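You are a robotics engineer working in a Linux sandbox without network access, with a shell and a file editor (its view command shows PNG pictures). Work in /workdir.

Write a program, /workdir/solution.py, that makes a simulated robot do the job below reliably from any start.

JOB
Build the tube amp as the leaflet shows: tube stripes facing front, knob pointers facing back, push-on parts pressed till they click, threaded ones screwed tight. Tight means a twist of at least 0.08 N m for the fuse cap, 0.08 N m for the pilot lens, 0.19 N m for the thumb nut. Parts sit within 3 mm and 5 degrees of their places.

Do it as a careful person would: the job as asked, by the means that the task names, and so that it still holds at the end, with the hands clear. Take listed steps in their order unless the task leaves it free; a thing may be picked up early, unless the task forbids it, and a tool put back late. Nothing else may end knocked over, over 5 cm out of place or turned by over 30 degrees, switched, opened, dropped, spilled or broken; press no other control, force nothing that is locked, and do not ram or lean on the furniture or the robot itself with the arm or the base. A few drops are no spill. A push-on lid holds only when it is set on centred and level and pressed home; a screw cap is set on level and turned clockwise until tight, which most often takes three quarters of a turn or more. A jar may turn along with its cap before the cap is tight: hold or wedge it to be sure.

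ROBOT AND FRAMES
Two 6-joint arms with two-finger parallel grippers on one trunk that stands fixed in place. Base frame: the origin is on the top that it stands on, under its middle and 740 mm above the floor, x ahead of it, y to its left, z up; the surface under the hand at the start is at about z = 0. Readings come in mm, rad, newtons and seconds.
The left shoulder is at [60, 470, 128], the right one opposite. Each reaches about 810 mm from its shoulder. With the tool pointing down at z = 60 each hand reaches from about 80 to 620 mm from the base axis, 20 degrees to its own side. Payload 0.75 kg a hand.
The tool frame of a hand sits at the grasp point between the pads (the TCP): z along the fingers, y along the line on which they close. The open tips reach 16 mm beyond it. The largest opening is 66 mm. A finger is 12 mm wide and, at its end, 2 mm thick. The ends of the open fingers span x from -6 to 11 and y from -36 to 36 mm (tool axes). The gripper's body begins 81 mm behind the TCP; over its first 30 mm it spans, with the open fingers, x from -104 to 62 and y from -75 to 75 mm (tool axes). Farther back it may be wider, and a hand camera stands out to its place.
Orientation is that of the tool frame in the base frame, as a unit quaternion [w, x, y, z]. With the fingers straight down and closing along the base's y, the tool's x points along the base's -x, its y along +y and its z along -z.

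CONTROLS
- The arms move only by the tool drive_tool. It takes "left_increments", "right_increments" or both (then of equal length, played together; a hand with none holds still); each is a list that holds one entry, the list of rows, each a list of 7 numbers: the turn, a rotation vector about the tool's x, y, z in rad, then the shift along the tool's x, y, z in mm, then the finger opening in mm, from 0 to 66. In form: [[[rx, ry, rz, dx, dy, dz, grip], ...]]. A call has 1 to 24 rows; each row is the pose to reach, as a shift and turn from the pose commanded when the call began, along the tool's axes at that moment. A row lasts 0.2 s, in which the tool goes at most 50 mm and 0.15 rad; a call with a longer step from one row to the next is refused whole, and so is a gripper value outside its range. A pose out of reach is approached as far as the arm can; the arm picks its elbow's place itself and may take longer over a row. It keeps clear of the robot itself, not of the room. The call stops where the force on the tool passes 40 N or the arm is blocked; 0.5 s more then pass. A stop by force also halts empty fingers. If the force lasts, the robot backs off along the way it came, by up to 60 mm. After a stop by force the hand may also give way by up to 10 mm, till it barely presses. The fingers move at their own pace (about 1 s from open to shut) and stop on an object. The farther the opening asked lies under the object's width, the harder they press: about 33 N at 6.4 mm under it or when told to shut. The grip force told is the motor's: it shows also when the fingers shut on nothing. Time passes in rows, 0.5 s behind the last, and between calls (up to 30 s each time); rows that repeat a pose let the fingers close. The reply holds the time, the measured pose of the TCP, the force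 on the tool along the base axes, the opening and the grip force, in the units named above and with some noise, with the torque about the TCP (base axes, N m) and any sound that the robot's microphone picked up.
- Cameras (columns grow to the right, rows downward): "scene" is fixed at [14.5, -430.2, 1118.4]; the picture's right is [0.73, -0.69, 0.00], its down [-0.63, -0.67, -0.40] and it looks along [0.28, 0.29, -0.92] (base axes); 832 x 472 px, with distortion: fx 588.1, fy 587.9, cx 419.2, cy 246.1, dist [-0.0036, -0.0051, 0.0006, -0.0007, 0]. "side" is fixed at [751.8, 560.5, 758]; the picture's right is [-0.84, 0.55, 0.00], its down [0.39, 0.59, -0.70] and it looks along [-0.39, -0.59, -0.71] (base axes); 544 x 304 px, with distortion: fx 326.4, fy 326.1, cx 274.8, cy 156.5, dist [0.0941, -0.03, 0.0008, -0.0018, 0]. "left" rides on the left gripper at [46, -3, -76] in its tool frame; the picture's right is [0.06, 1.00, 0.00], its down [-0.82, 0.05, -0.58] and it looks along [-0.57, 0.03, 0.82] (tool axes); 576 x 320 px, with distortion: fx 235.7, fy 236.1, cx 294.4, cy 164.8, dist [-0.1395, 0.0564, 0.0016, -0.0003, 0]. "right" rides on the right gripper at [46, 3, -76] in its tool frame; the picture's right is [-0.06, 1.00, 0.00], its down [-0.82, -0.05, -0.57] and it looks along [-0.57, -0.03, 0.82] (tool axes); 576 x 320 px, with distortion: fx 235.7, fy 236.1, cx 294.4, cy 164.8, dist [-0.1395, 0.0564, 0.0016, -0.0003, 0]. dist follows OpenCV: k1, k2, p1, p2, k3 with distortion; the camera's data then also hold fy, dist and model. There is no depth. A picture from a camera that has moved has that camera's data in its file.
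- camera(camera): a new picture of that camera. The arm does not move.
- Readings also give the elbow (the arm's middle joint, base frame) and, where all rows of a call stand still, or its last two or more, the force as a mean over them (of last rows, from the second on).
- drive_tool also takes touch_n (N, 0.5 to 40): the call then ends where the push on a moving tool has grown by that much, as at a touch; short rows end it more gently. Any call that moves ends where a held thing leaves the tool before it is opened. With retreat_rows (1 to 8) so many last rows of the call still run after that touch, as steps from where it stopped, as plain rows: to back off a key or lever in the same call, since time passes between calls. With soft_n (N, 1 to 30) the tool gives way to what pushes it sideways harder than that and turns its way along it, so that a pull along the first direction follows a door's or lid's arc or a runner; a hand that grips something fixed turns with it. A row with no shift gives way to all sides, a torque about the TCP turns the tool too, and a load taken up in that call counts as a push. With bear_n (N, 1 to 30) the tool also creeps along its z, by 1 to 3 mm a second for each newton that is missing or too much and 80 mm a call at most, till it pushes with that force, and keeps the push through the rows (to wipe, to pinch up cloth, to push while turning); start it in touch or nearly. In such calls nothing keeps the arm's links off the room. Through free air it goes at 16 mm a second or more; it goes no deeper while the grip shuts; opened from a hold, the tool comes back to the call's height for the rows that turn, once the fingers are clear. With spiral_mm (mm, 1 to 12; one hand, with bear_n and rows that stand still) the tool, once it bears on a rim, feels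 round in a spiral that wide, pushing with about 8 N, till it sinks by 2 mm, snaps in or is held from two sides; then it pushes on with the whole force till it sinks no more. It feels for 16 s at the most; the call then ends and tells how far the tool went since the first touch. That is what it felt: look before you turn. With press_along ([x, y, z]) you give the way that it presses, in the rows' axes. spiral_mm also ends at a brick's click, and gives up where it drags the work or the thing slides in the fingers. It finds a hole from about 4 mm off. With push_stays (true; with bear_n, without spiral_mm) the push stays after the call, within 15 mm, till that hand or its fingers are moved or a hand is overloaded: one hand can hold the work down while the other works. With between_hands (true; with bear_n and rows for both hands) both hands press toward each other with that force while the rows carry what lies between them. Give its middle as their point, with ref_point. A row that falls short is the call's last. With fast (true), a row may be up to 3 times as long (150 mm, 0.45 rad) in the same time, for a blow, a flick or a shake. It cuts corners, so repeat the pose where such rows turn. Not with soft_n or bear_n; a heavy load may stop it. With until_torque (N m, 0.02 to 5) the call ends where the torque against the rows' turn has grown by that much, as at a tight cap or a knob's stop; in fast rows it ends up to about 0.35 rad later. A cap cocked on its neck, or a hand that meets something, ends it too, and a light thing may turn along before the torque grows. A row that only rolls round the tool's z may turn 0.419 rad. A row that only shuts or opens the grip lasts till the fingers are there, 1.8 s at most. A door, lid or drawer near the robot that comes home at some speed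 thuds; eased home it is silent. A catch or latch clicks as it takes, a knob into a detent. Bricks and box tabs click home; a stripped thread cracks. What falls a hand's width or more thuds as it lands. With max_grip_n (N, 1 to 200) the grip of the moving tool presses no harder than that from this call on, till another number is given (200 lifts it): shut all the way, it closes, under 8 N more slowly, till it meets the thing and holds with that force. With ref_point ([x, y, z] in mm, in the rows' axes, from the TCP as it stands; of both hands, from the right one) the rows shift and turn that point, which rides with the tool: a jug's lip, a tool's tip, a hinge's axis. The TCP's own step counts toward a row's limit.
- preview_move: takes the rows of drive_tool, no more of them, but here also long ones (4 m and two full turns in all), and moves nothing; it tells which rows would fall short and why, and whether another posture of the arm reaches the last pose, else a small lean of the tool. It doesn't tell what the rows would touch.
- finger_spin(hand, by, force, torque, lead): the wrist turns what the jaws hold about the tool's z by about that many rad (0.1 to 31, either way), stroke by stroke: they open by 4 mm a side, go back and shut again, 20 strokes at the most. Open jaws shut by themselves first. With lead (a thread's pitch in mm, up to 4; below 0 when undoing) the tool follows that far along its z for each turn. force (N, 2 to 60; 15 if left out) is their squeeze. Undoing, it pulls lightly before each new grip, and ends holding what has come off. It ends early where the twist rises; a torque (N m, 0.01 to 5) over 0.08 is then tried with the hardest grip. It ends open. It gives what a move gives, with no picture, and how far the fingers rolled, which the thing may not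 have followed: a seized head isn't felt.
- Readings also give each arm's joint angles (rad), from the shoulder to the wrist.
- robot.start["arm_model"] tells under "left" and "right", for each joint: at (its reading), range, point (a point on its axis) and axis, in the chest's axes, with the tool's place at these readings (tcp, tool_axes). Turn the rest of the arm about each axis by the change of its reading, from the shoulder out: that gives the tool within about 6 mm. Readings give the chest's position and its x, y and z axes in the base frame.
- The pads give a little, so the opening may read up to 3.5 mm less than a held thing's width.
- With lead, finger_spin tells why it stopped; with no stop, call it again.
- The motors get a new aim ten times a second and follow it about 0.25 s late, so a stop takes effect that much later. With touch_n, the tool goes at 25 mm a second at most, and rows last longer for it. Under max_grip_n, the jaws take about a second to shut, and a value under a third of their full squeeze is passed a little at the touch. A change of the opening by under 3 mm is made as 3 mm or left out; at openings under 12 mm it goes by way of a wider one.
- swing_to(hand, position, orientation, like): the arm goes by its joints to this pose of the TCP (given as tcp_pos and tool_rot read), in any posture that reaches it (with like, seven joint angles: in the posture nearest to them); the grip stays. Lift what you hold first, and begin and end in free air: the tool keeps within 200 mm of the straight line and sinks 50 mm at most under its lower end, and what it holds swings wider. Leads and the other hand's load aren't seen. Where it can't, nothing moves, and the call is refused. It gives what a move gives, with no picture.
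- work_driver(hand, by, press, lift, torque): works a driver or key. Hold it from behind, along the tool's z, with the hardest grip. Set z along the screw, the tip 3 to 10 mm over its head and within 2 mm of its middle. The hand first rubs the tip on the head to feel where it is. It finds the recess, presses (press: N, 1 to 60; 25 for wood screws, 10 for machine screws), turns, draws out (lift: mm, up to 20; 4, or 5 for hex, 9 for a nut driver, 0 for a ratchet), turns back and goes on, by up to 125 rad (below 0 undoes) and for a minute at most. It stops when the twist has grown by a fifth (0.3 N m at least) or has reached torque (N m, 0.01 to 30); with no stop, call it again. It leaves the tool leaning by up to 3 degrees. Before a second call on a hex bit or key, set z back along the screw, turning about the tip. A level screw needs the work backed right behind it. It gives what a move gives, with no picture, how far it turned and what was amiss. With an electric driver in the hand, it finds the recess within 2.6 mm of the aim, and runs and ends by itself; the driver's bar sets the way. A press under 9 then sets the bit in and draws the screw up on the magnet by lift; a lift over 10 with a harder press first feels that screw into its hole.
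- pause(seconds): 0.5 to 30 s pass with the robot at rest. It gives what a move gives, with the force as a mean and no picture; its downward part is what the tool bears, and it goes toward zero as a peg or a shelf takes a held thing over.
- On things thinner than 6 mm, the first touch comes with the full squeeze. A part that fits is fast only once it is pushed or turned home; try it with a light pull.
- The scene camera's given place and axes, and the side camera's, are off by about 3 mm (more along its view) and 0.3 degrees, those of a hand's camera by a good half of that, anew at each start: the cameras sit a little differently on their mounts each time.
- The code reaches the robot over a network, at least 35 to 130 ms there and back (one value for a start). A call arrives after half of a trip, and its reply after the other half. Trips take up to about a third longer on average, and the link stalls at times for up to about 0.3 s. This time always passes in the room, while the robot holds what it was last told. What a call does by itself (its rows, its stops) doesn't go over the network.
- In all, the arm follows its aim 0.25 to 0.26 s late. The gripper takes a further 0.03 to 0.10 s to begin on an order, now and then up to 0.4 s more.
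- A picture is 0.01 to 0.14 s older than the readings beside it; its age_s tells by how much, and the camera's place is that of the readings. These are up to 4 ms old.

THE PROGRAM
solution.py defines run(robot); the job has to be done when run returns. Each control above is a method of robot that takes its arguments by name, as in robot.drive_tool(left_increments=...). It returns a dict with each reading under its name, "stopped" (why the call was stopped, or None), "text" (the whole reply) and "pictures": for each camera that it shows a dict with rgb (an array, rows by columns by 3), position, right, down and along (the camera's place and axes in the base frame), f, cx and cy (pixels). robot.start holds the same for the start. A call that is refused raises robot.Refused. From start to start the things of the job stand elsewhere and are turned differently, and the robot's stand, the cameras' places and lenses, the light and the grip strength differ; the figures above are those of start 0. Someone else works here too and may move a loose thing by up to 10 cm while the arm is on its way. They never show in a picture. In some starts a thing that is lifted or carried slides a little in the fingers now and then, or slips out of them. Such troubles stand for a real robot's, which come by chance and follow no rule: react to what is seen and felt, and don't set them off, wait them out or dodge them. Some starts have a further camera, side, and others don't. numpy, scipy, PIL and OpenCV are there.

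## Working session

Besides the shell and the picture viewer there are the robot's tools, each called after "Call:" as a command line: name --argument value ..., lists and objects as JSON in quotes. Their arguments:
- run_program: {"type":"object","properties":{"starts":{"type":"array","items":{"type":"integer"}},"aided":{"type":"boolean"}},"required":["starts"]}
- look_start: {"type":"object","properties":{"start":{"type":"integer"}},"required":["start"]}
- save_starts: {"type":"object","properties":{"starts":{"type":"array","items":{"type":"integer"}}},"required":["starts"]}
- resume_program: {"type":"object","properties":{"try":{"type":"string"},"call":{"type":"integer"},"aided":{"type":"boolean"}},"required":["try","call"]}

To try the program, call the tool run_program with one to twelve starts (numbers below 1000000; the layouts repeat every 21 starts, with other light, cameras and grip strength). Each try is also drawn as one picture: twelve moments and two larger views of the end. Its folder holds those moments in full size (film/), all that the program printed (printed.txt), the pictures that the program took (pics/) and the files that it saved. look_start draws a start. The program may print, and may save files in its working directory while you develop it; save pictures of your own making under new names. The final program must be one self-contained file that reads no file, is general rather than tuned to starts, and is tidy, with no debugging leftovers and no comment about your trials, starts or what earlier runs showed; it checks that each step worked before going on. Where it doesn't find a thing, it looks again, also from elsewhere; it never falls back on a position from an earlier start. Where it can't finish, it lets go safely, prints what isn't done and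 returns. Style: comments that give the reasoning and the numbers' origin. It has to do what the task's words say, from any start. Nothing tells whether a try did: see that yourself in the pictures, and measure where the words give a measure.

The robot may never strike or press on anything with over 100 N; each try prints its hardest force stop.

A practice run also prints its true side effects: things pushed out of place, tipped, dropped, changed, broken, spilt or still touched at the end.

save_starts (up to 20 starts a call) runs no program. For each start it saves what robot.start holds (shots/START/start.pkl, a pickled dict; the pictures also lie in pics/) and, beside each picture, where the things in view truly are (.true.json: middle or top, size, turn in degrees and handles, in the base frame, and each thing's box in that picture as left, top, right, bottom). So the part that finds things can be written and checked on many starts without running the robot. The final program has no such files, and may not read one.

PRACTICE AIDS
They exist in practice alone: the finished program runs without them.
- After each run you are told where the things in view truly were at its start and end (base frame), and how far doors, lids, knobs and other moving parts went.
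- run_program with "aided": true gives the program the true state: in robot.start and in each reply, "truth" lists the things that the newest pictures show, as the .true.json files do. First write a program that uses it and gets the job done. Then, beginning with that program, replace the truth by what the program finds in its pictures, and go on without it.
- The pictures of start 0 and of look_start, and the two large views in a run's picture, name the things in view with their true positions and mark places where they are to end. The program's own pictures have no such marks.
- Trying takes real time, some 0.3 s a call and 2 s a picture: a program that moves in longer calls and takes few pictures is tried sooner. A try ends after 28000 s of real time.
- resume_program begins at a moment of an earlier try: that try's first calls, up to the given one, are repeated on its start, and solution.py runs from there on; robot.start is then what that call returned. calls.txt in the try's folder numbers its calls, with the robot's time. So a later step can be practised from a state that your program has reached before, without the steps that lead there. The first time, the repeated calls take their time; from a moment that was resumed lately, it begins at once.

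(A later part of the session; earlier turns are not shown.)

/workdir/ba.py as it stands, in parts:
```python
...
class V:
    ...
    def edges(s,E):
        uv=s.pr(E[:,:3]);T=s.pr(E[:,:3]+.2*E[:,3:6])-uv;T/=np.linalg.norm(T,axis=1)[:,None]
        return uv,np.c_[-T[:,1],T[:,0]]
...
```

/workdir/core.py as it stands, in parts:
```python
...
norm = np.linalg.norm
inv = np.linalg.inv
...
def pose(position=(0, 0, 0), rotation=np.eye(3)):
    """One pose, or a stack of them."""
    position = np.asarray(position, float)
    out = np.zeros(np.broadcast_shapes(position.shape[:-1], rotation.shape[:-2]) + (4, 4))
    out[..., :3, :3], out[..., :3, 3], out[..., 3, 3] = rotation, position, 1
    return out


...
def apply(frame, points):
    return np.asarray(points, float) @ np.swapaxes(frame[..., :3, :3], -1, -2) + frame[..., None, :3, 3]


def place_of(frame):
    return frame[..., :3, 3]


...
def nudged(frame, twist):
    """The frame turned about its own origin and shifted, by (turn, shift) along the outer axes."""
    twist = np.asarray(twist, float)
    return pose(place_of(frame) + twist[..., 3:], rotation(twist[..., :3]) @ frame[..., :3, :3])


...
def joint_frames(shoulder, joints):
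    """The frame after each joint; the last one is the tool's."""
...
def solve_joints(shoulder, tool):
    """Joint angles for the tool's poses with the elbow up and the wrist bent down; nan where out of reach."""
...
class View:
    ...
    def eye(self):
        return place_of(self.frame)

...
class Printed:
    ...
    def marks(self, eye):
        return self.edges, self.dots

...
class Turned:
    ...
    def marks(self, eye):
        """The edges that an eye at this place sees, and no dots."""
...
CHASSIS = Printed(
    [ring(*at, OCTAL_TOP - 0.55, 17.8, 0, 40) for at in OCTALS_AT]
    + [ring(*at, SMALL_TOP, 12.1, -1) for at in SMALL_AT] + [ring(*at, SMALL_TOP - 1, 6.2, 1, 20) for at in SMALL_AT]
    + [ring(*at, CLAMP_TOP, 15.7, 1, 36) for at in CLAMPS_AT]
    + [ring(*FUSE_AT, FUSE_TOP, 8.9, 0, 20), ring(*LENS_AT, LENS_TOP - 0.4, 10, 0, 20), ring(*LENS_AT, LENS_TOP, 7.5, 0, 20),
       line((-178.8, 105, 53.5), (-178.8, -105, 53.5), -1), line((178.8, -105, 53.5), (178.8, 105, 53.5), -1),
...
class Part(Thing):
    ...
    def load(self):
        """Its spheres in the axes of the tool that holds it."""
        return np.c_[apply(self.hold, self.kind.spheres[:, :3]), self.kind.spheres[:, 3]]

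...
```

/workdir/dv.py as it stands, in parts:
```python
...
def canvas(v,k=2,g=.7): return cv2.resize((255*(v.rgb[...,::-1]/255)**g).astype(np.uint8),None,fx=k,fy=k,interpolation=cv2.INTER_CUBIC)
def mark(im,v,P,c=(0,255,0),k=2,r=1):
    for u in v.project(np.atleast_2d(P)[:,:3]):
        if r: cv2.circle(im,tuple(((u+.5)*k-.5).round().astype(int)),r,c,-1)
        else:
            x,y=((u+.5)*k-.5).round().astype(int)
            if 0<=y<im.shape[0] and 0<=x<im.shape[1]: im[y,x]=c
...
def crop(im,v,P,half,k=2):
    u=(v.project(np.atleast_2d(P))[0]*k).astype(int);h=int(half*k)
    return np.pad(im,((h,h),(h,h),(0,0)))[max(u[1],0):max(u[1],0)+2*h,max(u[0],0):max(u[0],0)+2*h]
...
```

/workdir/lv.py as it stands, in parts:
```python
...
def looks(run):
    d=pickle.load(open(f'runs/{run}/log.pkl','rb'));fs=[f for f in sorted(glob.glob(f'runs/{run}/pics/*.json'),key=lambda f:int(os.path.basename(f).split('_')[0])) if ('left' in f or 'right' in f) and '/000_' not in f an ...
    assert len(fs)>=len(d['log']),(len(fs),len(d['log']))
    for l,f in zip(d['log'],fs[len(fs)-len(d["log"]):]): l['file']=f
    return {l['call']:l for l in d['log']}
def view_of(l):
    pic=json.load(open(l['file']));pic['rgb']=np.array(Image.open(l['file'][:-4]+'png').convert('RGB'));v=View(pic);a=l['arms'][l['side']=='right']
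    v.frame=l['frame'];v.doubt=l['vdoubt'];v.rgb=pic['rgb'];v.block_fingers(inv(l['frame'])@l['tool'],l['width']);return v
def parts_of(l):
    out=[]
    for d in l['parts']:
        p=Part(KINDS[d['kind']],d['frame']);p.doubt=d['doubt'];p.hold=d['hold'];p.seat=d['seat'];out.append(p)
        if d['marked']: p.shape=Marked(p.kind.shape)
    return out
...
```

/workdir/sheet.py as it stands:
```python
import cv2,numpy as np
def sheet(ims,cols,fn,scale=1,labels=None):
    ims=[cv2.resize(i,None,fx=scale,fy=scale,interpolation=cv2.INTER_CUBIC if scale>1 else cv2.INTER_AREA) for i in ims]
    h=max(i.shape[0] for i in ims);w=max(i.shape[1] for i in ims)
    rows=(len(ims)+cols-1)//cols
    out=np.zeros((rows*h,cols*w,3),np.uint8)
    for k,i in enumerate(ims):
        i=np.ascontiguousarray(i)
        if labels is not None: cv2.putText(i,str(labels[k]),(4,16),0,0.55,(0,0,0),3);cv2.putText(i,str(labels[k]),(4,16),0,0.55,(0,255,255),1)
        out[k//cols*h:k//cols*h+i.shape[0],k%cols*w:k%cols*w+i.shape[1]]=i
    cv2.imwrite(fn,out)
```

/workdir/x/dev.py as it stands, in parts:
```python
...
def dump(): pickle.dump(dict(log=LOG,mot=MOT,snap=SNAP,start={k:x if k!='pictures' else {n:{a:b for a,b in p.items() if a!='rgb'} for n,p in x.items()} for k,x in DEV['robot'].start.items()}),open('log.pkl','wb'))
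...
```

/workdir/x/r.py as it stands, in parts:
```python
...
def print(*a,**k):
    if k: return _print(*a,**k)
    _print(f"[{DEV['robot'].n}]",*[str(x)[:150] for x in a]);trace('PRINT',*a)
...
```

```bash
cd /workdir && sed -n 140,473p src/f_cell.py
```

```text
                return self.look(arm)
            except Trouble:
                continue
        raise Trouble(f"the {arm.side} arm finds no place to look from")

    def look(self, arm):
        """A picture by the hand's camera. Where it shows the chassis, that tells the arm's errors and
        how far the chassis has slid: a Kalman update of both."""
        view, chassis = arm.picture(), self.chassis
        if arm.part:
            arm.part.move(arm.tool @ arm.part.hold)

        def seen_through_errors():
            """The twist of the chassis that the picture would show for each error and each slide."""
            lever = carried(place_of(chassis.frame) - place_of(arm.tool @ arm.mount))
            return np.hstack([-lever @ arm.error_slopes(), np.eye(6)]), lever

        slopes, lever = seen_through_errors()
        doubt, unmodelled = block_diag(arm.doubt, chassis.doubt), lever @ VIEW_ERROR @ lever.T
        prior = slopes @ doubt @ slopes.T + unmodelled
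        found = fit(view, CHASSIS, chassis.frame, 2 * prior, self.things()[1:])
        # Right fits hit 60 to 90 percent of the marks, wrong ones under 40.
        view.tracked = found is not None and found.hits >= 40 and found.share >= 0.5
        if view.tracked:
            seen, noise = found.alone(chassis.frame, 2 * prior)
            noise += unmodelled + spread((0.25, 0.25, 0.05), 0.15)  # a model error, as for all things
            seen, errors, frame, change = inv(view.frame) @ nudged(chassis.frame, seen), arm.errors, chassis.frame, np.zeros(24)
            for _ in range(2):
                slopes, _ = seen_through_errors()
                gain = doubt @ slopes.T @ inv(slopes @ doubt @ slopes.T + noise)
                change = gain @ (twist_between(chassis.frame, arm.tool @ arm.mount @ seen) + slopes @ change)
                arm.errors, chassis.frame = errors + change[:18], nudged(frame, change[18:])
            doubt = (np.eye(24) - gain @ slopes) @ doubt
            arm.doubt, chassis.doubt = doubt[:18, :18], doubt[18:, 18:]
            arm.locate(view)
            for part in self.parts:
                if part is arm.part:
                    part.move(arm.tool @ part.hold)
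                elif part.seat:
                    part.move(chassis.frame @ inv(frame) @ part.frame)
        return view

    def slid(self):
        """Allows for the chassis having slid a little under a push."""
        self.chassis.doubt = self.chassis.doubt + spread((0, 0, 0.15), (0.4, 0.4, 0))

    def calibrate(self, arm):
        """Looks at the chassis from the postures that tell most about the arm's errors. Gives the views."""
        targets = apply(self.chassis.frame, grid((-120, 120), (-70, 40), 10).reshape(-1, 3) + PLATE * Z)
        joints, _ = self.viewpoints(arm, targets, (170, 300), (0, 50))
        views = []
        while sum(view.tracked for view in views) < 7:  # after seven the next view is foreseen within 0.5 mm
            if len(views) > 14:
                raise Trouble(f"the {arm.side} camera does not make out the chassis")
            news = [np.linalg.slogdet(np.eye(6) + inv(4 * VIEW_ERROR) @ slopes @ arm.doubt @ slopes.T)[1]
                    for slopes in map(arm.error_slopes, joints)]
            views.append(self.look_from_best(arm, joints, 0.4 * np.array(news)))
            joints = joints[np.abs(joints - arm.joints).max(1) > 0.15]
        return views

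    def survey(self, arm, xs, ys, earlier=()):
        """Takes pictures till the table within these bounds has been seen three times from near, as far as the arm can."""
        def sighted(camera):
            """Marks the points that lie in the picture's upper part or between the fingers."""
            x, y, z = np.moveaxis((points - camera[..., None, :3, 3]) @ camera[..., :3, :3], -1, 0)
            steep = camera[..., None, 2, 3] > 0.62 * np.sqrt(x * x + y * y + z * z)
            return steep & (z < 380) & (y > -0.62 * z) & (np.abs(x) < 1.1 * z) & ((y < -0.12 * z) | (y < 0.6 * z) & (np.abs(x) < 0.25 * z))

        points = self.places(xs, ys)[::5, ::5].reshape(-1, 3)
        points = points[clearance(self.obstacles(self.parts), points[:, None] + 10 * Z, 0) > 0]
        joints, cameras = self.viewpoints(arm, points, (210, 310), (0, 35), 300)
        sights, views = sighted(cameras), []
        wanted = np.maximum(3 * sights.any(0) - sum(sighted(view.frame) for view in earlier), 0)
        while len(views) < 15 and len(joints) and (wanted > 0).mean() > 0.04 and (sights * wanted).any():
            merits = (sights * wanted ** 2).sum(1)
            views.append(self.look_from_best(arm, joints, 3 * merits / merits.max()))
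            wanted = np.maximum(wanted - sighted(views[-1].frame), 0)
            fresh = norm(place_of(cameras) - views[-1].eye, axis=1) > 70
            joints, cameras, sights = joints[fresh], cameras[fresh], sights[fresh]
        return views

    def scene_views(self):
        for arm in self.arms:
            self.park(arm)
        return [View(self.ear.listen(self.robot.camera(camera="scene"))["pictures"]["scene"])]

    def get_to_know(self):
        """Finds chassis and boards in the scene camera's picture, learns the arms' errors and finds the parts."""
        scene = self.scene_views()
        self.chassis.search(scene, (180, 480), (-200, 120))
        self.chassis.doubt = np.zeros((6, 6))  # it defines the world till it is touched
        self.boards[0].search(scene, (240, 440), (140, 360))
        self.boards[1].search(scene, (240, 440), (-480, -280))
        self.unseen[0] = box(FIELD_X, FIELD_Y, (0, TALLEST))
        views = []
        for arm, half in zip(self.arms, HALVES):
            fresh = self.calibrate(arm) + self.survey(arm, FIELD_X, np.clip(FIELD_Y, *half))
            self.park(arm)
            for view in fresh:
                arm.locate(view)
            views += fresh
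        self.leaflet.search([view for view in views if view.eye[1] < -150], (460, 580), (-480, -340), (-16, 17))
        self.find_parts(KINDS.values(), views, FIELD_X, FIELD_Y)
        self.unseen = []
        lens = KINDS["pilot lens"]  # if it hides its dome, the fuse cap may have been taken for it
        if not all(self.inspect(part) for part in list(self.parts) if part.kind is lens):
            self.look_for(lens)

    def follow_stands(self):
        """Finds out by the scene camera whether someone has moved the chassis or a board, with all that is on it."""
        scene = self.scene_views()
        for stand in (self.chassis, *self.boards):
            (x, y, _), yaw, moved = place_of(stand.frame), np.degrees(yaw_of(stand.frame)), Stand(stand.shape, stand.body)
            stayed = moved.search(scene, (x - 4, x + 4), (y - 4, y + 4), (yaw, yaw + 1))
            if moved.search(scene, (x - 112, x + 112), (y - 112, y + 112), (yaw - 40, yaw + 41)) > 1.3 * stayed:
                for part in self.parts:
                    if stand.covers(part.core):
                        part.move(moved.frame @ inv(stand.frame) @ part.frame)
                stand.frame, stand.doubt = moved.frame, moved.doubt

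    def missing(self, kind):
        return kind.count - sum(part.kind is kind for part in self.parts)

    def look_for(self, kind):
        """Surveys ever more of the table till no part of this kind is missing: first round the place where one was last seen."""
        areas, views, place = [(FIELD_X, FIELD_Y), (TOP_X, TOP_Y)], [], self.last_seen.get(kind)
        if place is not None:  # it may have been moved by 100 mm, or have rolled
            areas.insert(0, (np.clip(place[0] + [-130, 130], *TOP_X), np.clip(place[1] + [-130, 130], *TOP_Y)))
        for xs, ys in areas:
            if not self.missing(kind):
                break
            known = self.unseen
            self.unseen = known + [box(xs, ys, (0, TALLEST))]
            try:
                for arm, half in zip(self.arms, HALVES):
                    if np.ptp(np.clip(ys, *half)) > 10:
                        self.park(self.other(arm))
                        views += self.survey(arm, xs, np.clip(ys, *half), views)
            finally:
                self.unseen = known
            for _ in range(3):
                for part in self.find_parts([kind], views, xs, ys) if views and self.missing(kind) else ():
                    self.inspect(part)
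        for part in list(self.parts):  # it may be listed as something else
            if self.missing(kind) and not part.sure and part in self.parts:
                self.inspect(part)
        if not self.missing(kind):
            self.last_seen.pop(kind, None)

    def floors(self, points):
        """The places under these points on which something may rest."""
        places = points * [1.0, 1, 0]
        for stand in (*self.boards, self.chassis):
            places[stand.covers(places), 2] = 2 * stand.body[0].half[2]
        return places

    def places(self, xs, ys):
        return self.floors(grid(xs, ys, 4))

    def rings(self, kind):
        """The seats in which the boards hold parts of this kind."""
        tubes, knobs = self.boards
        rings = {"small tube": (tubes, SMALL_RINGS, 10.5, 6), "power tube": (tubes, BIG_RINGS, 10, 14), "rectifier": (tubes, BIG_RINGS, 10, 14),
                 "fuse cap": (knobs, [FUSE_RING], 8.7, 21), "pilot lens": (knobs, [LENS_RING], 9, 7), "guard": (knobs, [(0, -60)], 20, 0)}
        board, places, height, depth = rings.get(kind.name, (None, [], 0, 0))
        return [Seat(kind, board, shift(*at, height), (depth,) * (depth > 0), 2) for at in places]

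    def sockets(self, kind):
        """All seats in which a loose part of this kind may stand."""
        return self.rings(kind) + [seat for seat in self.seats if seat.kind is kind and not seat.fast]

    def obstacles(self, but=()):
        """The solids in which no part can be: all but the tops that it may rest on."""
        fittings = [solid for board in self.boards for solid in board.solids()[1:]]
        return self.furniture[1:] + fittings + self.things([*but, *self.boards])

    def find_parts(self, kinds, views, xs, ys):
        """Adds the parts of these kinds that are missing from the list, as far as the views show them within the bounds. Gives them."""
        for stand in (*self.boards, self.leaflet):
            for view in views:
                if norm(view.eye - place_of(stand.frame)) < 450:
                    stand.refine(view, self.things([stand]))
        places, known = self.places(xs, ys), len(self.parts)
        weights = view_weights(views, places + 15 * Z, self.things())

        def plausibility(kind, frame):
            """Parts are laid out on their board, and what has proved a mistake is tried again only for want of anything better."""
            core = apply(frame, [kind.core * Z])[0]
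            astray = self.boards[kind.board].solids()[0].distance(core) > 130
            return 0.75 ** astray * 0.6 ** sum(kind is mistaken and norm(place - core) < 15 for mistaken, place in self.mistakes)

        for kind in filter(self.missing, kinds):
            homes = [seat for seat in self.sockets(kind) if seat.part or seat not in self.seats]
            found = seek(kind, views, places, weights, self.furniture + self.things(), homes, [seat.frame for seat in homes], self.random)
            for score, frame in sorted(((score * plausibility(kind, frame), frame) for score, frame in found), key=lambda find: -find[0]):
                if self.missing(kind) and score > 0.25 and kind.fits_among(self.loose_solids(), frame, 5):
                    self.parts.append(Part(kind, frame))
        return self.parts[known:]

    def look_closely(self, arm, part, earlier):
        """A picture of the part from near, from another side than the earlier ones and so that its ends and mark show."""
        joints, cameras = self.viewpoints(arm, part.core, (125, 190), (0, 66))
        eyes, others = place_of(cameras), [solid for solid in self.things([part]) if solid.half.min() > 5]

        def shown(points, cameras):
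            hidden = [np.any([solid.hides(points, eye, 3) for solid in others], 0) for eye in place_of(cameras)]
            return arm.would_show(cameras, points) & ~np.array(hidden, bool).reshape(len(cameras), len(points))

        def mark_shown(cameras):
            """For each camera and each spin of the part: how squarely the mark would show, from 0 to 1."""
            frames = part.frame @ turn(Z, rad(np.arange(0, 360, 15)))
            middles = apply(frames, [part.kind.shape.mark[:, :3].mean(0)])[:, 0]
            square = np.clip(3 * part.kind.shape.facing_mark(apply(inv(frames), place_of(cameras))).T - 1.1, 0, 1)
            return square * shown(middles, cameras) * (middles[:, 2] > part.core[2] - 45)

        sights = unit(eyes - part.core)
        apart = np.min([angle_between(sights, view.eye - part.core) for view in earlier] + [np.full(len(eyes), rad(55))], 0)
        slant = np.abs(np.sin(2 * angle_between(sights, axis_of(part.frame))))
        whole = shown(apply(part.frame, np.r_[part.kind.spheres[:, :3], [part.kind.core * Z]]), cameras).mean(1)
        # Only its end faces tell which way round a can lies, and at a grazing angle each of them is a mirror.
        ends = apply(part.frame, np.outer([0, part.kind.height], Z))
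        square = np.clip(unit(eyes[:, None] - ends) @ axis_of(part.frame) * [-1, 1] / 0.6, 0, 1) * shown(ends, cameras)
        merits = 2 * apart + slant + 4 * whole + 2 * square.max(1) - norm(eyes - part.core, axis=1) / 150
        if isinstance(part.shape, Marked):
            merits += 5 * mark_shown(cameras)[:, 0]
        elif part.kind.marked:
            searched = mark_shown(np.reshape([view.frame for view in earlier], (-1, 4, 4))).max(0, initial=0)
            merits += 10 * np.maximum(mark_shown(cameras) - searched, 0).mean(1)
        view = self.look_from_best(arm, joints, merits)
        for board in self.boards:
            if not part.seat and board.solids()[0].distance(part.core) < 80:
                self.follow_board(board, view)
        return view

    def follow_board(self, board, view, view_doubt=None):
        """A board shifts whenever something on it is taken or touched, in all by 10 mm and more."""
        doubt = board.doubt
        board.doubt = doubt + spread((0, 0, 0.5), (1.5, 1.5, 0))
        if board.refine(view, self.things([board]), view_doubt) is None:
            board.doubt = doubt

    def nearest_arm(self, point):
        return min(self.arms, key=lambda arm: norm(point - arm.shoulder))

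    def examine(self, part, views):
        """Finds the part's pose in close views. Gives its likeness plus the share of its edges that are hit, by how much
        it beats every quite different pose, and how clearly its mark shows."""
        kind, others = part.kind, self.things([part])
        places = self.places(*(part.core[:2, None] + [-8, 8]))
        # A loose neighbour that seems to be in its way may itself be wrongly placed.
        solids = [TABLE] + self.things([other for other in self.parts if not kind.fits_among(other.solids(), part.frame, 3)])
        sockets = self.sockets(kind)
        guesses = [part.frame] + [seat.frame for seat in sockets if norm(place_of(seat.frame) + kind.core * Z - part.core) < 25]
        guesses += [kind.flipped(frame) for frame in guesses if kind.round]
        found = seek(kind, views, places, view_weights(views, places + 15 * Z, others), solids, sockets, guesses, self.random)
        score, frame = found[0]
        rival = max([other for other, way in found if axis_of(way) @ axis_of(frame) < 0.5], default=0)
        part.frame, part.doubt = frame, spread(4, 2)
        share, mark = part.match(views, others)
        return score + share, score - rival, mark

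    def inspect(self, part):
        """Takes close pictures till the part's pose is beyond doubt. Says whether it is there, and else drops it from the list."""
        arm = self.nearest_arm(part.core)
        self.park(self.other(arm))
        views = [self.look_closely(arm, part, [])]
        while len(views) < (7 if part.kind.marked else 5):
            views.append(self.look_closely(arm, part, views))
            score, lead, mark = self.examine(part, views)
            clear = lead > 0.08 and mark > CLEAR_MARK + 0.05 or len(views) > 3 and mark > CLEAR_MARK
            if clear and score > part.kind.clutter + 0.15 or len(views) > 2 and score < 0.8:
                break
        if mark < CLEAR_MARK:
            part.shape = part.kind.shape
        if score < part.kind.clutter:
            self.mistakes.append((part.kind, part.core))
        if self.is_twin(part, views, score):
            return False
        if score < part.kind.clutter:
            self.unseen += part.solids() if score > 0.85 else []  # something may be there all the same
            self.lose(part)
            return False
        if self.is_neighbour(part, views, score):
            self.mistakes.append((part.kind, part.core))
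            self.lose(part)
            return False
        part.straighten()
        part.sure = part.checked = True
        return True

    def read_mark(self, part):
        """Takes close pictures of a seated part till its mark shows. Gives how far that is turned from its place, or None."""
        arm, views = self.nearest_arm(apply(part.seat.frame, [(0, -150, 100)])[0]), []  # a stripe shows only from the front
        self.park(self.other(arm))
        while len(views) < 4:
            views.append(self.look_closely(arm, part, views))
            expected, part.frame, part.doubt = part.frame, part.seat.frame, spread(0.7, 0.7)
            if part.match(views, self.things([part]))[1] > CLEAR_MARK and len(views) > 1:
                return yaw_of(inv(part.seat.frame) @ part.frame)
            if not part.oriented:
                part.frame, part.shape = expected, Marked(part.kind.shape)
        return None

    def is_twin(self, part, views, score):
        """Whether the close views show the part's twin rather than itself. If so, it changes names with one of that kind."""
        kind = KINDS.get(part.kind.twin)
        if not kind or part.sure or sum(other.sure for other in self.parts if other.kind is kind) == kind.count:
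            return False
        twin, index = part.taken_for(kind), self.parts.index(part)
        self.parts[index] = twin
        twin.sure = self.examine(twin, views)[0] > max(score, kind.clutter)
        if not twin.sure:
            self.parts[index] = part
        elif self.missing(kind) < 0:
            index = next(i for i, other in enumerate(self.parts) if other.kind is kind and not other.sure)
            self.parts[index] = self.parts[index].taken_for(part.kind)
        return twin.sure

    def is_neighbour(self, part, views, score):
        """Whether another listed part fills its place and fits the close views better."""
        def in_way(other):
            return not other.seat and not part.kind.fits_among(other.solids(), part.frame, 4)

        listed = self.parts
        self.parts = [other for other in listed if other is not part]  # or it would hide the other one
        better = not part.sure and any(in_way(other) and self.examine(other, views)[0] > score and in_way(other) for other in self.parts)
        self.parts = listed
        return better

    def lose(self, part):
        self.parts.remove(part)
        part.seat = None
        if part.sure or part.kind not in self.last_seen:
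            self.last_seen[part.kind] = part.core
```

```bash
cd /workdir && cat > t123.py <<'E'
import pickle,numpy as np
from core import *
np.set_printoptions(precision=1,suppress=True,linewidth=200)
rows=pickle.load(open('/tmp/land.pkl','rb'));out=[]
for r in rows:
    g=r['g'];h=g['side'];e=g['arms'][h=='right']['errors'];sh=r['sh'];C=g['stands'][0][0]
    hold=[p for p in r['next']['parts'] if p['kind']=='shield' and p['hold'] is not None]
    hold=hold[0]['hold'] if hold else [p for p in g['parts'] if p['hold'] is not None][0]['hold']
    stand=pose(sh)@nudged(np.eye(4),e[6:12])@pose(-sh);path=[]
    for m in r['mot']:
        q=m['r'][h+'_tool_rot'];T=pose(m['r'][h+'_tcp_pos'],Rotation.from_quat([*q[1:],q[0]]).as_matrix())
        T=stand@joint_frames(sh,solve_joints(sh,T)+e[:6])[-1];F=inv(C)@T@hold
        path.append((m['tag'].split('>')[-2:],place_of(F)-r['seat'],m['text'],m['r'][h+'_ft_force']))
    cr=[p for p in path if p[0][0]=='creep'];feel=[p for p in path if 'feel_for_hole' in p[0]]
    if not cr: continue
    k=next((i for i,p in enumerate(cr) if p[1][2]<65.8),len(cr)-1)
    r.update(land=cr[k][1],last=cr[-1][1],cr=cr,feel=feel,ok=cr[-1][1][2]<61.3,pop=any('pop' in p[2] for p in path));out.append(r)
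pickle.dump(out,open('/tmp/land2.pkl','wb'))
print('ok',sum(r['ok'] for r in out),len(out))
print('stuck heights',np.sort([r['last'][2] for r in out if not r['ok']]))
for lo,hi in((0,.4),(.4,.7),(.7,1),(1,1.4),(1.4,2),(2,9)):
    v=[r for r in out if lo<=norm(r['land'][:2])<hi];print(lo,hi,len(v),sum(r['ok'] for r in v),'pop',sum(r['pop'] for r in v))
for r in out[-26:]:
    print(r['run'],r['call'],'OK ' if r['ok'] else 'no ',' '.join(str(p[1]) for p in r['cr'][-4:]),'| feel',*[p[1] for p in r['feel']],'POP'*r['pop'])
E
python3 t123.py
```

```text
Traceback (most recent call last):
  File "/workdir/t123.py", line 11, in <module>
    q=m['r'][h+'_tool_rot'];T=pose(m['r'][h+'_tcp_pos'],Rotation.from_quat([*q[1:],q[0]]).as_matrix())
      ~~~~~~^^^^^^^^^^^^^^^
KeyError: 'left_tool_rot'
```

```bash
cd /workdir && sed -i "s/    for m in r\['mot'\]:/    for m in [m for m in r['mot'] if m['h']==h]:/" t123.py && python3 t123.py
```

```text
ok 45 145
stuck heights [61.5 62.3 62.5 63.1 63.7 64.4 64.6 64.7 64.7 64.7 64.8 64.8 64.9 64.9 64.9 64.9 65.  65.  65.  65.  65.1 65.1 65.1 65.1 65.1 65.1 65.2 65.2 65.2 65.2 65.2 65.2 65.3 65.3 65.3 65.3 65.3 65.4 65.4
 65.4 65.4 65.4 65.4 65.4 65.4 65.4 65.4 65.4 65.5 65.5 65.5 65.5 65.5 65.5 65.5 65.5 65.5 65.5 65.6 65.6 65.6 65.6 65.7 65.7 65.8 65.8 65.8 65.8 65.8 65.8 65.9 65.9 65.9 65.9 65.9 65.9 65.9 66.
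 66.  66.  66.  66.  66.  66.  66.1 66.1 66.1 66.1 66.1 66.2 66.2 66.2 66.2 66.3 66.3 66.5 66.6 66.9 66.9 67. ]
0 0.4 19 10 pop 3
0.4 0.7 35 8 pop 7
0.7 1 40 14 pop 7
1 1.4 23 8 pop 3
1.4 2 22 3 pop 2
2 9 6 2 pop 1
046_start229 669 no  [-0.6 -1.  68.8] [ 0.1  1.  65.4] [ 0.2  0.8 65.4] [ 0.9 -0.9 65.5] | feel [ 1.1 -2.8 65.3] 
046_start229 688 no  [ 0.7  0.6 69.5] [-0.8 -0.  65.7] [ 0.5 -0.  65.9] [ 1.  -0.7 66. ] | feel [ 0.7 -4.1 65.9] POP
046_start229 709 no  [-0.9 -0.5 70.6] [ 0.1  0.6 66.7] [ 0.1 -0.1 66.2] [ 0.1 -0.2 66.3] | feel [ 0.2 -0.7 63.3] POP
046_start229 769 no  [ 0.5 -0.8 68.2] [-0.4  0.  65. ] [-0.2 -0.3 65. ] [ 0.4 -0.5 64.7] | feel [ 0.3 -0.3 57.2] 
046_start231 530 no  [ 1.1 -0.1 70.2] [ 0.4  1.3 66.6] [-0.6 -1.  65.8] [-0.7 -1.4 65.8] | feel [-0.3 -0.8 57.8] 
046_start231 602 OK  [ 0.2 -0.2 66. ] [ 0.3  0.4 63.5] [ 0.1  0.3 61. ] [-0.5 -0.1 58.6] | feel 
046_start231 648 OK  [ 0.1 -0.5 65.1] [ 0.3 -0.1 65. ] [-0.3  1.3 62. ] [-0.2  0.5 58.4] | feel 
046_start232 629 no  [ 0.5 -1.3 68.5] [-0.1  0.9 66.8] [-0.  -0.4 65.4] [-0.4 -0.6 65.5] | feel [ 0.8  1.2 57.5] 
046_start232 664 no  [-0.5 -0.6 67. ] [-0.7 -0.1 65. ] [-0.3  0.9 65.1] [-0.4  0.8 65.2] | feel [ 0.3 -0.3 56.7] 
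046_start232 699 no  [ 0.7  0.1 68.7] [-1.1 -0.9 67. ] [-0.5  0.4 65.8] [-0.   0.7 65.7] | feel [-1.9  1.2 64.9] 
046_start232 717 no  [-0.1  0.  68. ] [-0.6  0.  66.2] [-0.5 -1.  65.5] [-0.9 -0.3 65.4] | feel [-2.7  1.8 64.8] POP
046_start232 735 OK  [ 0.2  1.4 68.3] [-0.4 -0.4 66.1] [-1.1  0.5 63.1] [-1.1  0.7 60.8] | feel 
046_start233 590 OK  [ 1.3  0.3 65.9] [ 0.8  0.4 65.7] [-0.5 -0.  61.7] [-0.1  0.2 59.9] | feel 
046_start233 662 no  [ 0.3 -0.1 67. ] [-1.2  0.  65.6] [-1.3 -0.3 65.5] [-1.2 -0.1 65.5] | feel [-0.  -0.5 57.6] 
046_start233 699 OK  [-0.2  0.1 66.8] [-0.3  0.9 64. ] [ 0.3  0.  62.1] [-0.   0.  60.9] | feel 
046_start234 669 OK  [-0.5 -0.1 65.8] [-0.5  0.6 65.6] [ 0.4 -0.5 63.8] [ 0.4 -0.6 60.6] | feel 
046_start234 715 OK  [-1.  -0.7 67. ] [ 0.1 -0.2 64.2] [-0.  -0.9 61.8] [-0.1 -0.3 58.9] | feel 
046_start234 765 no  [-1.3  1.4 66.9] [-0.6  0.5 65.1] [-1.2  0.6 63.8] [-1.   0.5 63.7] | feel [-2.6  2.7 57. ] POP
046_start235 692 OK  [-0.1 -1.  67.8] [-0.3  0.2 65. ] [-0.  -0.  62.4] [ 0.1 -0.2 60.3] | feel 
046_start235 793 no  [ 0.3 -0.1 67.1] [-0.6  0.  65.1] [-0.6  0.2 65.3] [-0.6  0.4 65.3] | feel [-0.8  0.2 64.7] 
046_start235 812 no  [-0.1 -0.7 68.7] [-0.6 -0.2 66.6] [-0.7  0.2 65.7] [-0.7  0.2 65.8] | feel [-0.5 -1.1 58. ] 
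046_start235 848 OK  [ 1.3 -0.5 72.2] [-0.7  0.4 68.2] [-0.4 -0.1 64.8] [-0.1  0.1 59.2] | feel 
046_start236 585 OK  [ 0.2  0.9 64.5] [ 0.2 -0.4 63.3] [ 0.6  0.3 61.3] [ 0.8  0.3 59.6] | feel 
046_start236 670 no  [-0.1 -0.6 67.4] [-0.4  0.  66.2] [-0.2  1.  65.5] [ 0.5 -1.  65.3] | feel [ 2.6 -3.  64.9] 
046_start236 686 no  [-0.5 -0.6 68.1] [-1.3 -1.5 66. ] [ 0.2 -0.9 65.8] [ 0.1 -0.7 65.5] | feel [-0.  -1.4 57.3] 
046_start236 726 OK  [-0.  -0.3 70.8] [-0.4  0.3 66.4] [-0.   0.2 62. ] [-0.1  0.8 58.6] | feel 
```

```bash
cd /workdir && cat > t124.py <<'E'
import sys,pickle
from lv import *
rows=pickle.load(open('/tmp/land2.pkl','rb'));ims=[];names=[];cache={}
for a in sys.argv[1:]:
    run,call=a.split(':');run='046_start'+run if '_' not in run else run;call=int(call)
    r=[r for r in rows if r['run']==run and r['call']==call][0]
    if run not in cache: cache[run]=looks(run)
    l=cache[run][call];v=view_of(l);C=l['stands'][0][0];k=6
    at=apply(C,[r['seat']+[0,0,68]])[0]
    for over in (0,1):
        im=canvas(v,k)
        if over:
            p=[p for p in parts_of(l) if p.hold is not None][0];h2=[q for q in r['next']['parts'] if q['hold'] is not None]
            F=l['tool']@(h2[0]['hold'] if h2 else p.hold)
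            e,_=p.shape.marks(apply(inv(F),[v.eye])[0]);mark(im,v,apply(F,e[:,:3]),(0,255,0),k,r=1)
            mark(im,v,apply(C,CHASSIS.edges[:,:3]),(0,255,255),k,r=1)
        ims.append(crop(im,v,at,35,k));names.append(a+(' OK' if r['ok'] else ' no'))
sheet(ims,4,'v/a.png',1,names)
E
python3 t124.py 229:669 229:688 232:699 236:670 228:628 231:602
```

```text
(no output)
```

View /workdir/v/a.png

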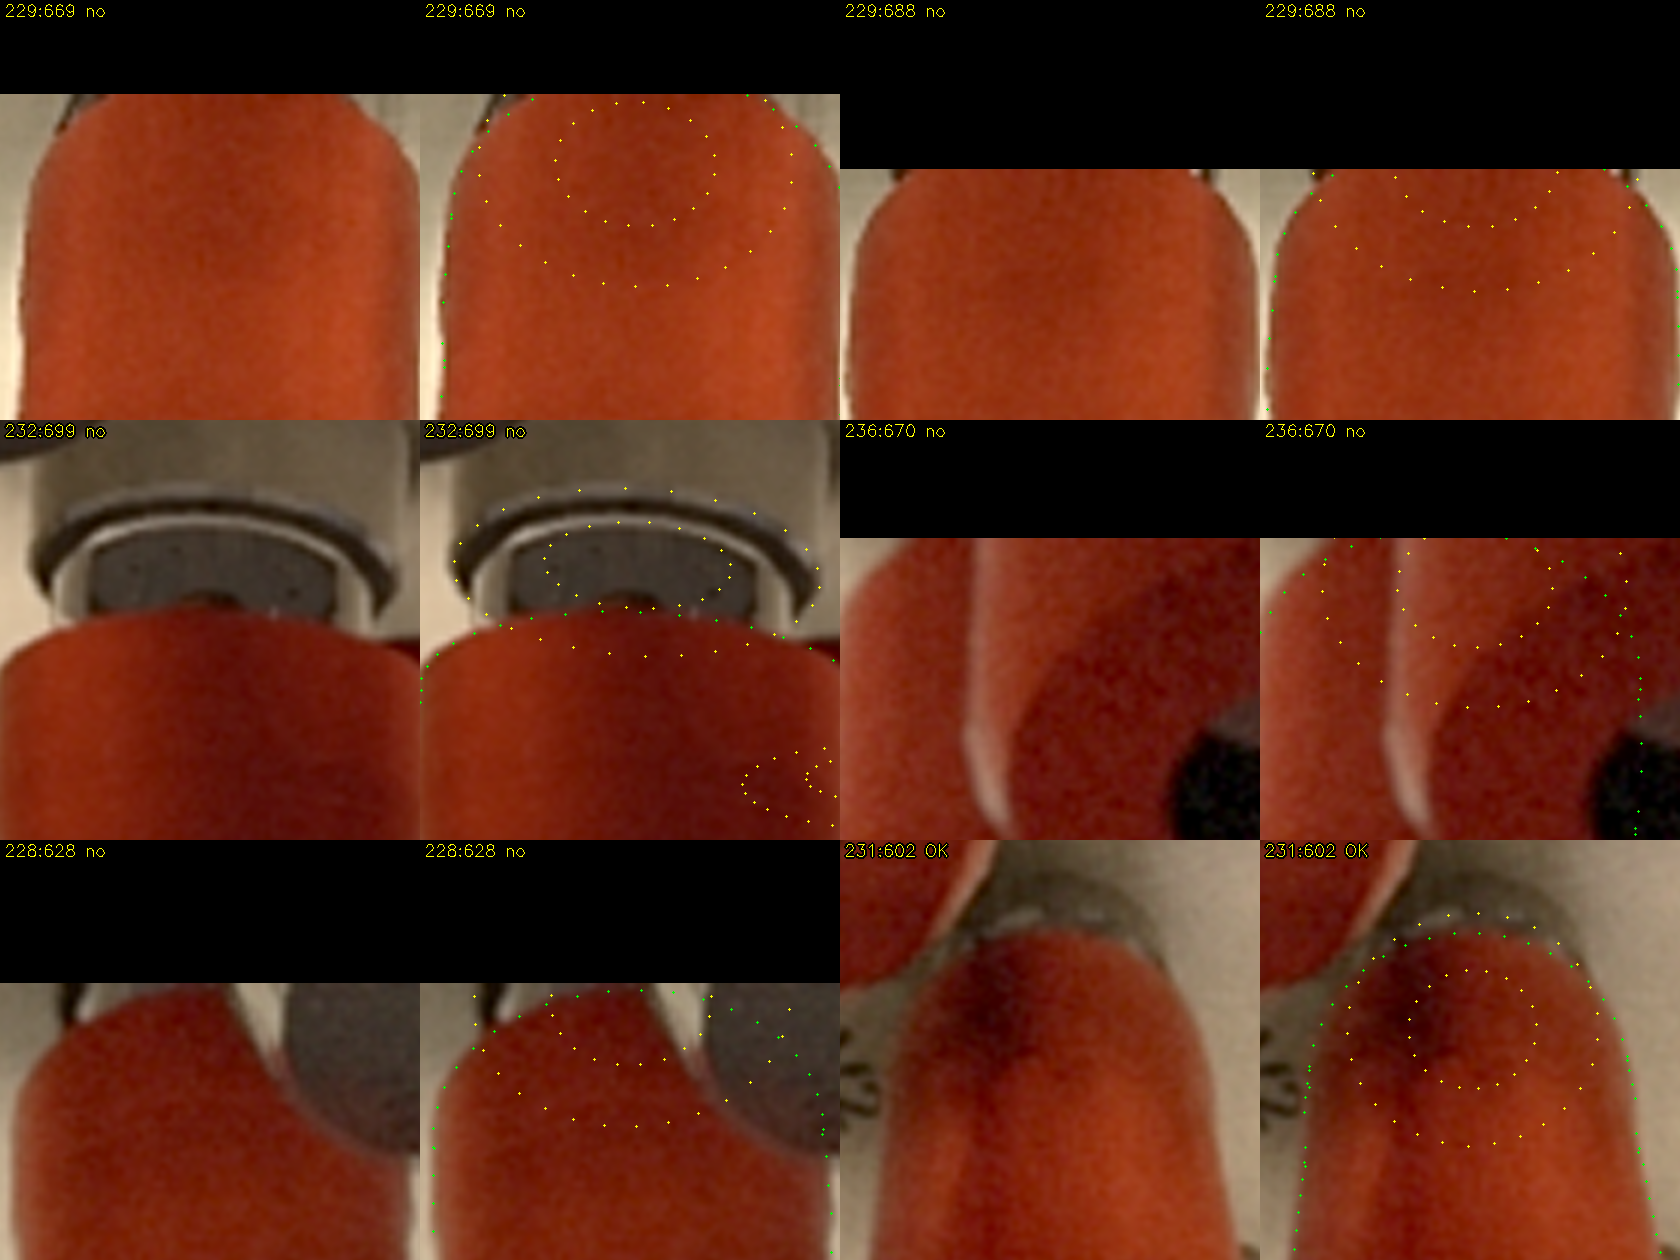

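```bash
cd /workdir && python3 lv.py 046_start232 0 699 717 735 629 && cp v/a.png v/b.png && python3 lv.py 046_start229 0 669 709 769 && cat src/c_view.py | sed -n 100,253p
```

```text
        mask = np.zeros(self.blocked.shape, np.uint8)
        for side in (-1, 1):
            rings = np.array([[(x, side * (opening / 2 + y), z) for x in (x0, x1) for y in (inner, outer)]
                              for z, x0, x1, inner, outer in FINGER])
            steps = np.linspace(rings[:-1], rings[1:], 5, axis=1).reshape(-1, 4, 3)
            for corners in np.concatenate([steps[:-1], steps[1:]], 1):
                local = apply(tool_in_camera, corners)
                if local[:, 2].min() > 5:
                    cv2.fillConvexPoly(mask, cv2.convexHull(np.rint(self.pixels(local)).astype(np.int32)), 1)
        self.blocked = cv2.dilate(mask, np.ones((7, 7), np.uint8)) > 0

    def normals(self, edges, frame=None):
        """Pixels of the edge points and the picture's directions across the edges."""
        uv = self.project(edges[..., :3], frame)
        along = unit(self.project(edges[..., :3] + 0.2 * edges[..., 3:6], frame) - uv)
        return uv, np.stack([-along[..., 1], along[..., 0]], -1)

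    def slopes(self, blur):
        """The direction of the strongest change of colour at each pixel, at full length only for clear edges."""
        if blur not in self.known_slopes:
            smooth = cv2.GaussianBlur(self.log, (0, 0), blur)
            both = np.stack([cv2.Sobel(smooth, -1, 1, 0), cv2.Sobel(smooth, -1, 0, 1)], -1) / 8
            channel = (both ** 2).sum(-1).argmax(-1)
            best = np.take_along_axis(both, channel[..., None, None], 2)[:, :, 0]
            best /= norm(best, axis=-1, keepdims=True) + 0.02
            best[self.blocked] = best[[0, -1]] = best[:, [0, -1]] = 0
            self.known_slopes[blur] = best.astype(np.float16)  # dozens of views are kept at a time
        return self.known_slopes[blur]

    def agreement(self, slopes, uv, across, polarity):
        """About 1 for an edge point on a picture's edge of its direction, about 0 anywhere else."""
        slope = self.lookup(slopes, uv).astype(float)
        crossing = (slope * across).sum(-1)
        return np.where(polarity == 0, 2.75 * np.abs(crossing) - 1.75 * norm(slope, axis=-1), crossing * polarity)

    def find_edges(self, edges, reach):
        """Seeks each edge point across its edge, preferring near ones. Gives which were found, where, and the normals."""
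        uv, across = self.normals(edges)
        steps = np.arange(-reach - 1, reach + 1.01, 0.5)
        grid = (uv[:, None] + steps[:, None] * across[:, None]).astype(np.float32)
        profile = cv2.remap(self.log, grid[..., 0], grid[..., 1], cv2.INTER_CUBIC, borderMode=cv2.BORDER_REPLICATE)
        change = profile[:, 2:] - profile[:, :-2]
        strength = norm(change, axis=2) * (change.sum(2) * edges[:, 6:7] >= 0)
        before, here, after, steps = strength[:, :-2], strength[:, 1:-1], strength[:, 2:], steps[2:-2]
        score = np.where((here > before) & (here >= after), np.minimum(here, 0.25), 0) * np.exp(-0.85 * (steps / reach) ** 2)
        best = np.arange(len(edges)), score.argmax(1)
        fraction = 0.25 * (before[best] - after[best]) / np.minimum(before[best] - 2 * here[best] + after[best], -1e-6)
        found = score[best] > 0.035
        return found, (uv + (steps[best[1]] + fraction)[:, None] * across)[found], across[found]

    def find_dots(self, points, reach):
        """Seeks small dark dots. Gives which were found, and where."""
        grey = cv2.transform(self.log, np.full((1, 3), 1 / 3))
        darkness = cv2.GaussianBlur(grey, (0, 0), 2.2) - cv2.GaussianBlur(grey, (0, 0), 0.6)
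        steps = np.arange(-reach, reach + 0.01, 0.25)
        offsets = np.stack(np.meshgrid(steps, steps), -1).reshape(-1, 2)
        grid = (self.project(points)[:, None] + offsets).astype(np.float32)
        values = cv2.remap(darkness, grid[..., 0], grid[..., 1], cv2.INTER_CUBIC)
        best = values.argmax(1)
        found = (np.abs(offsets[best]).max(1) < reach) & (values.max(1) > 0.025)
        return found, grid[np.arange(len(points)), best][found]


def likeness(view, shape, frames, blur):
    """For each of a stack of poses: how well the shape's edges and paints agree with the picture, from 0
    to about 1, and what share of it is in the picture."""
    frames, edges, spots = shape.sketches(frames, view.eye)
    cameras = inv(frames) @ view.frame
    uv, across = view.normals(edges, cameras)
    shown = view.shows(uv)
    score = (view.agreement(view.slopes(blur), uv, across, edges[..., 6]) * shown).sum(-1) / (shown.sum(-1) + 1)
    if spots is not None:
        uv, paint = view.project(spots[..., :3], cameras), spots[..., 3].astype(int)
        counted = view.shows(uv) & (paint >= 0)
        right = (view.lookup(view.paints, uv) >> paint) % 2 == 1
        score = (0.15 + 0.85 * score) * (0.25 + 0.75 * ((right & counted).sum(-1) + 0.7) / (counted.sum(-1) + 1))
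    return score, shown.mean(-1)


def robust_step(residuals, size, prior_offset, prior_weight, scale, noise=1.0):
    """One Gauss-Newton step for `size` unknowns with a prior, in which far-off residuals count little.
    residuals(step) gives pixels for a stack of steps. Returns the step and the information in the residuals."""
    table = residuals(np.vstack([np.zeros(size), 1e-4 * np.eye(size)]))
    slope = (table[0] - table[1:]).T / 1e-4
    weight = 1 / (1 + (table[0] / scale) ** 2) / noise ** 2
    information = slope.T @ (slope * weight[:, None])
    return np.linalg.solve(information + prior_weight,
                           slope.T @ (weight * table[0]) - prior_weight @ prior_offset), information


@dataclass
class Fit:
    frame: np.ndarray
    information: np.ndarray  # what the picture alone tells on the frame's twist
    hits: int  # marks that lie on the picture's own
    share: float

    def alone(self, prior, covariance):
        """Takes the prior out of the fit again. Gives the twist that the picture alone speaks for, and its covariance."""
        noise = inv(self.information + 1e-3 * inv(covariance))
        return noise @ (self.information + inv(covariance)) @ twist_between(prior, self.frame), noise


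def fit(view, shape, prior, covariance, solids=()):
    """Moves a shape from its prior pose till its edges and dots meet the picture's. None if too little of it is in view."""
    def visible(frame):
        edges, dots = shape.marks(apply(inv(frame), [view.eye])[0])
        places = apply(frame, dots)
        near = norm(places - view.eye, axis=1) < 1.25 * view.focal[0]  # farther dots are under 2 px
        return edges[view.sees(apply(frame, edges[:, :3]), solids)], dots[near & view.sees(places, solids)]

    def cameras(frame, twists):
        return inv(nudged(frame, twists)) @ view.frame

    weight, (edges, dots) = inv(covariance), visible(prior)
    if len(edges) < 20:
        return None

    # The less is known, the more poses are drawn from the prior; each is also slid across the picture.
    some = edges[::1 + len(edges) // 200]
    draws = np.random.default_rng(0).multivariate_normal(np.zeros(6), covariance, 300)
    blur = np.median(np.std(view.project(some[:, :3], cameras(prior, draws[:30])), axis=0).max(-1))
    draws = np.vstack([np.zeros(6), draws[:int(np.clip(blur ** 2, 0, 300))]])
    reach = int(np.clip(2 * blur, 4, 12)) // 2 * 2
    slides, starts = np.mgrid[-reach:reach + 1:2, -reach:reach + 1:2].reshape(2, -1).T, []
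    for draw, uv, across in zip(draws, *view.normals(some, cameras(prior, draws))):
        score = view.agreement(view.slopes(1.3), uv + slides[:, None], across, some[:, 6]).mean(-1)
        starts.append((score.max(), nudged(prior, draw), uv + slides[score.argmax()]))

    fits = []
    for _, frame, wanted in sorted(starts, key=lambda start: -start[0])[:4]:
        step, _ = robust_step(lambda d: (wanted - view.project(some[:, :3], cameras(frame, d))).reshape(len(d), -1),
                              6, twist_between(prior, frame), weight, 1e3)
        frame = nudged(frame, step)
        for reach in (4, 3, 2, 2):
            edges, dots = visible(frame)
            if len(edges) < 20:
                break
            on_edge, edge_uv, across = view.find_edges(moved_edges(frame, edges), reach)
            on_dot, dot_uv = view.find_dots(apply(frame, dots), min(reach, 3)) if len(dots) else ([], np.zeros((0, 2)))

            def residuals(d):
                frames = cameras(frame, d)
                return np.hstack([((edge_uv - view.project(edges[on_edge, :3], frames)) * across).sum(-1),
                                  1.5 * (dot_uv - view.project(dots[on_dot], frames)).reshape(len(d), -1)])
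            for _ in range(3):
                step, information = robust_step(residuals, 6, twist_between(prior, frame), weight, 0.3 * reach)
                frame = nudged(frame, step)
        else:
            hits = int((np.abs(residuals(np.zeros((1, 6)))) < 0.8).sum())
            fits.append(Fit(frame, information, hits, hits / (len(edges) + 2 * len(dots))))
    return max(fits, key=lambda found: found.hits, default=None)
```

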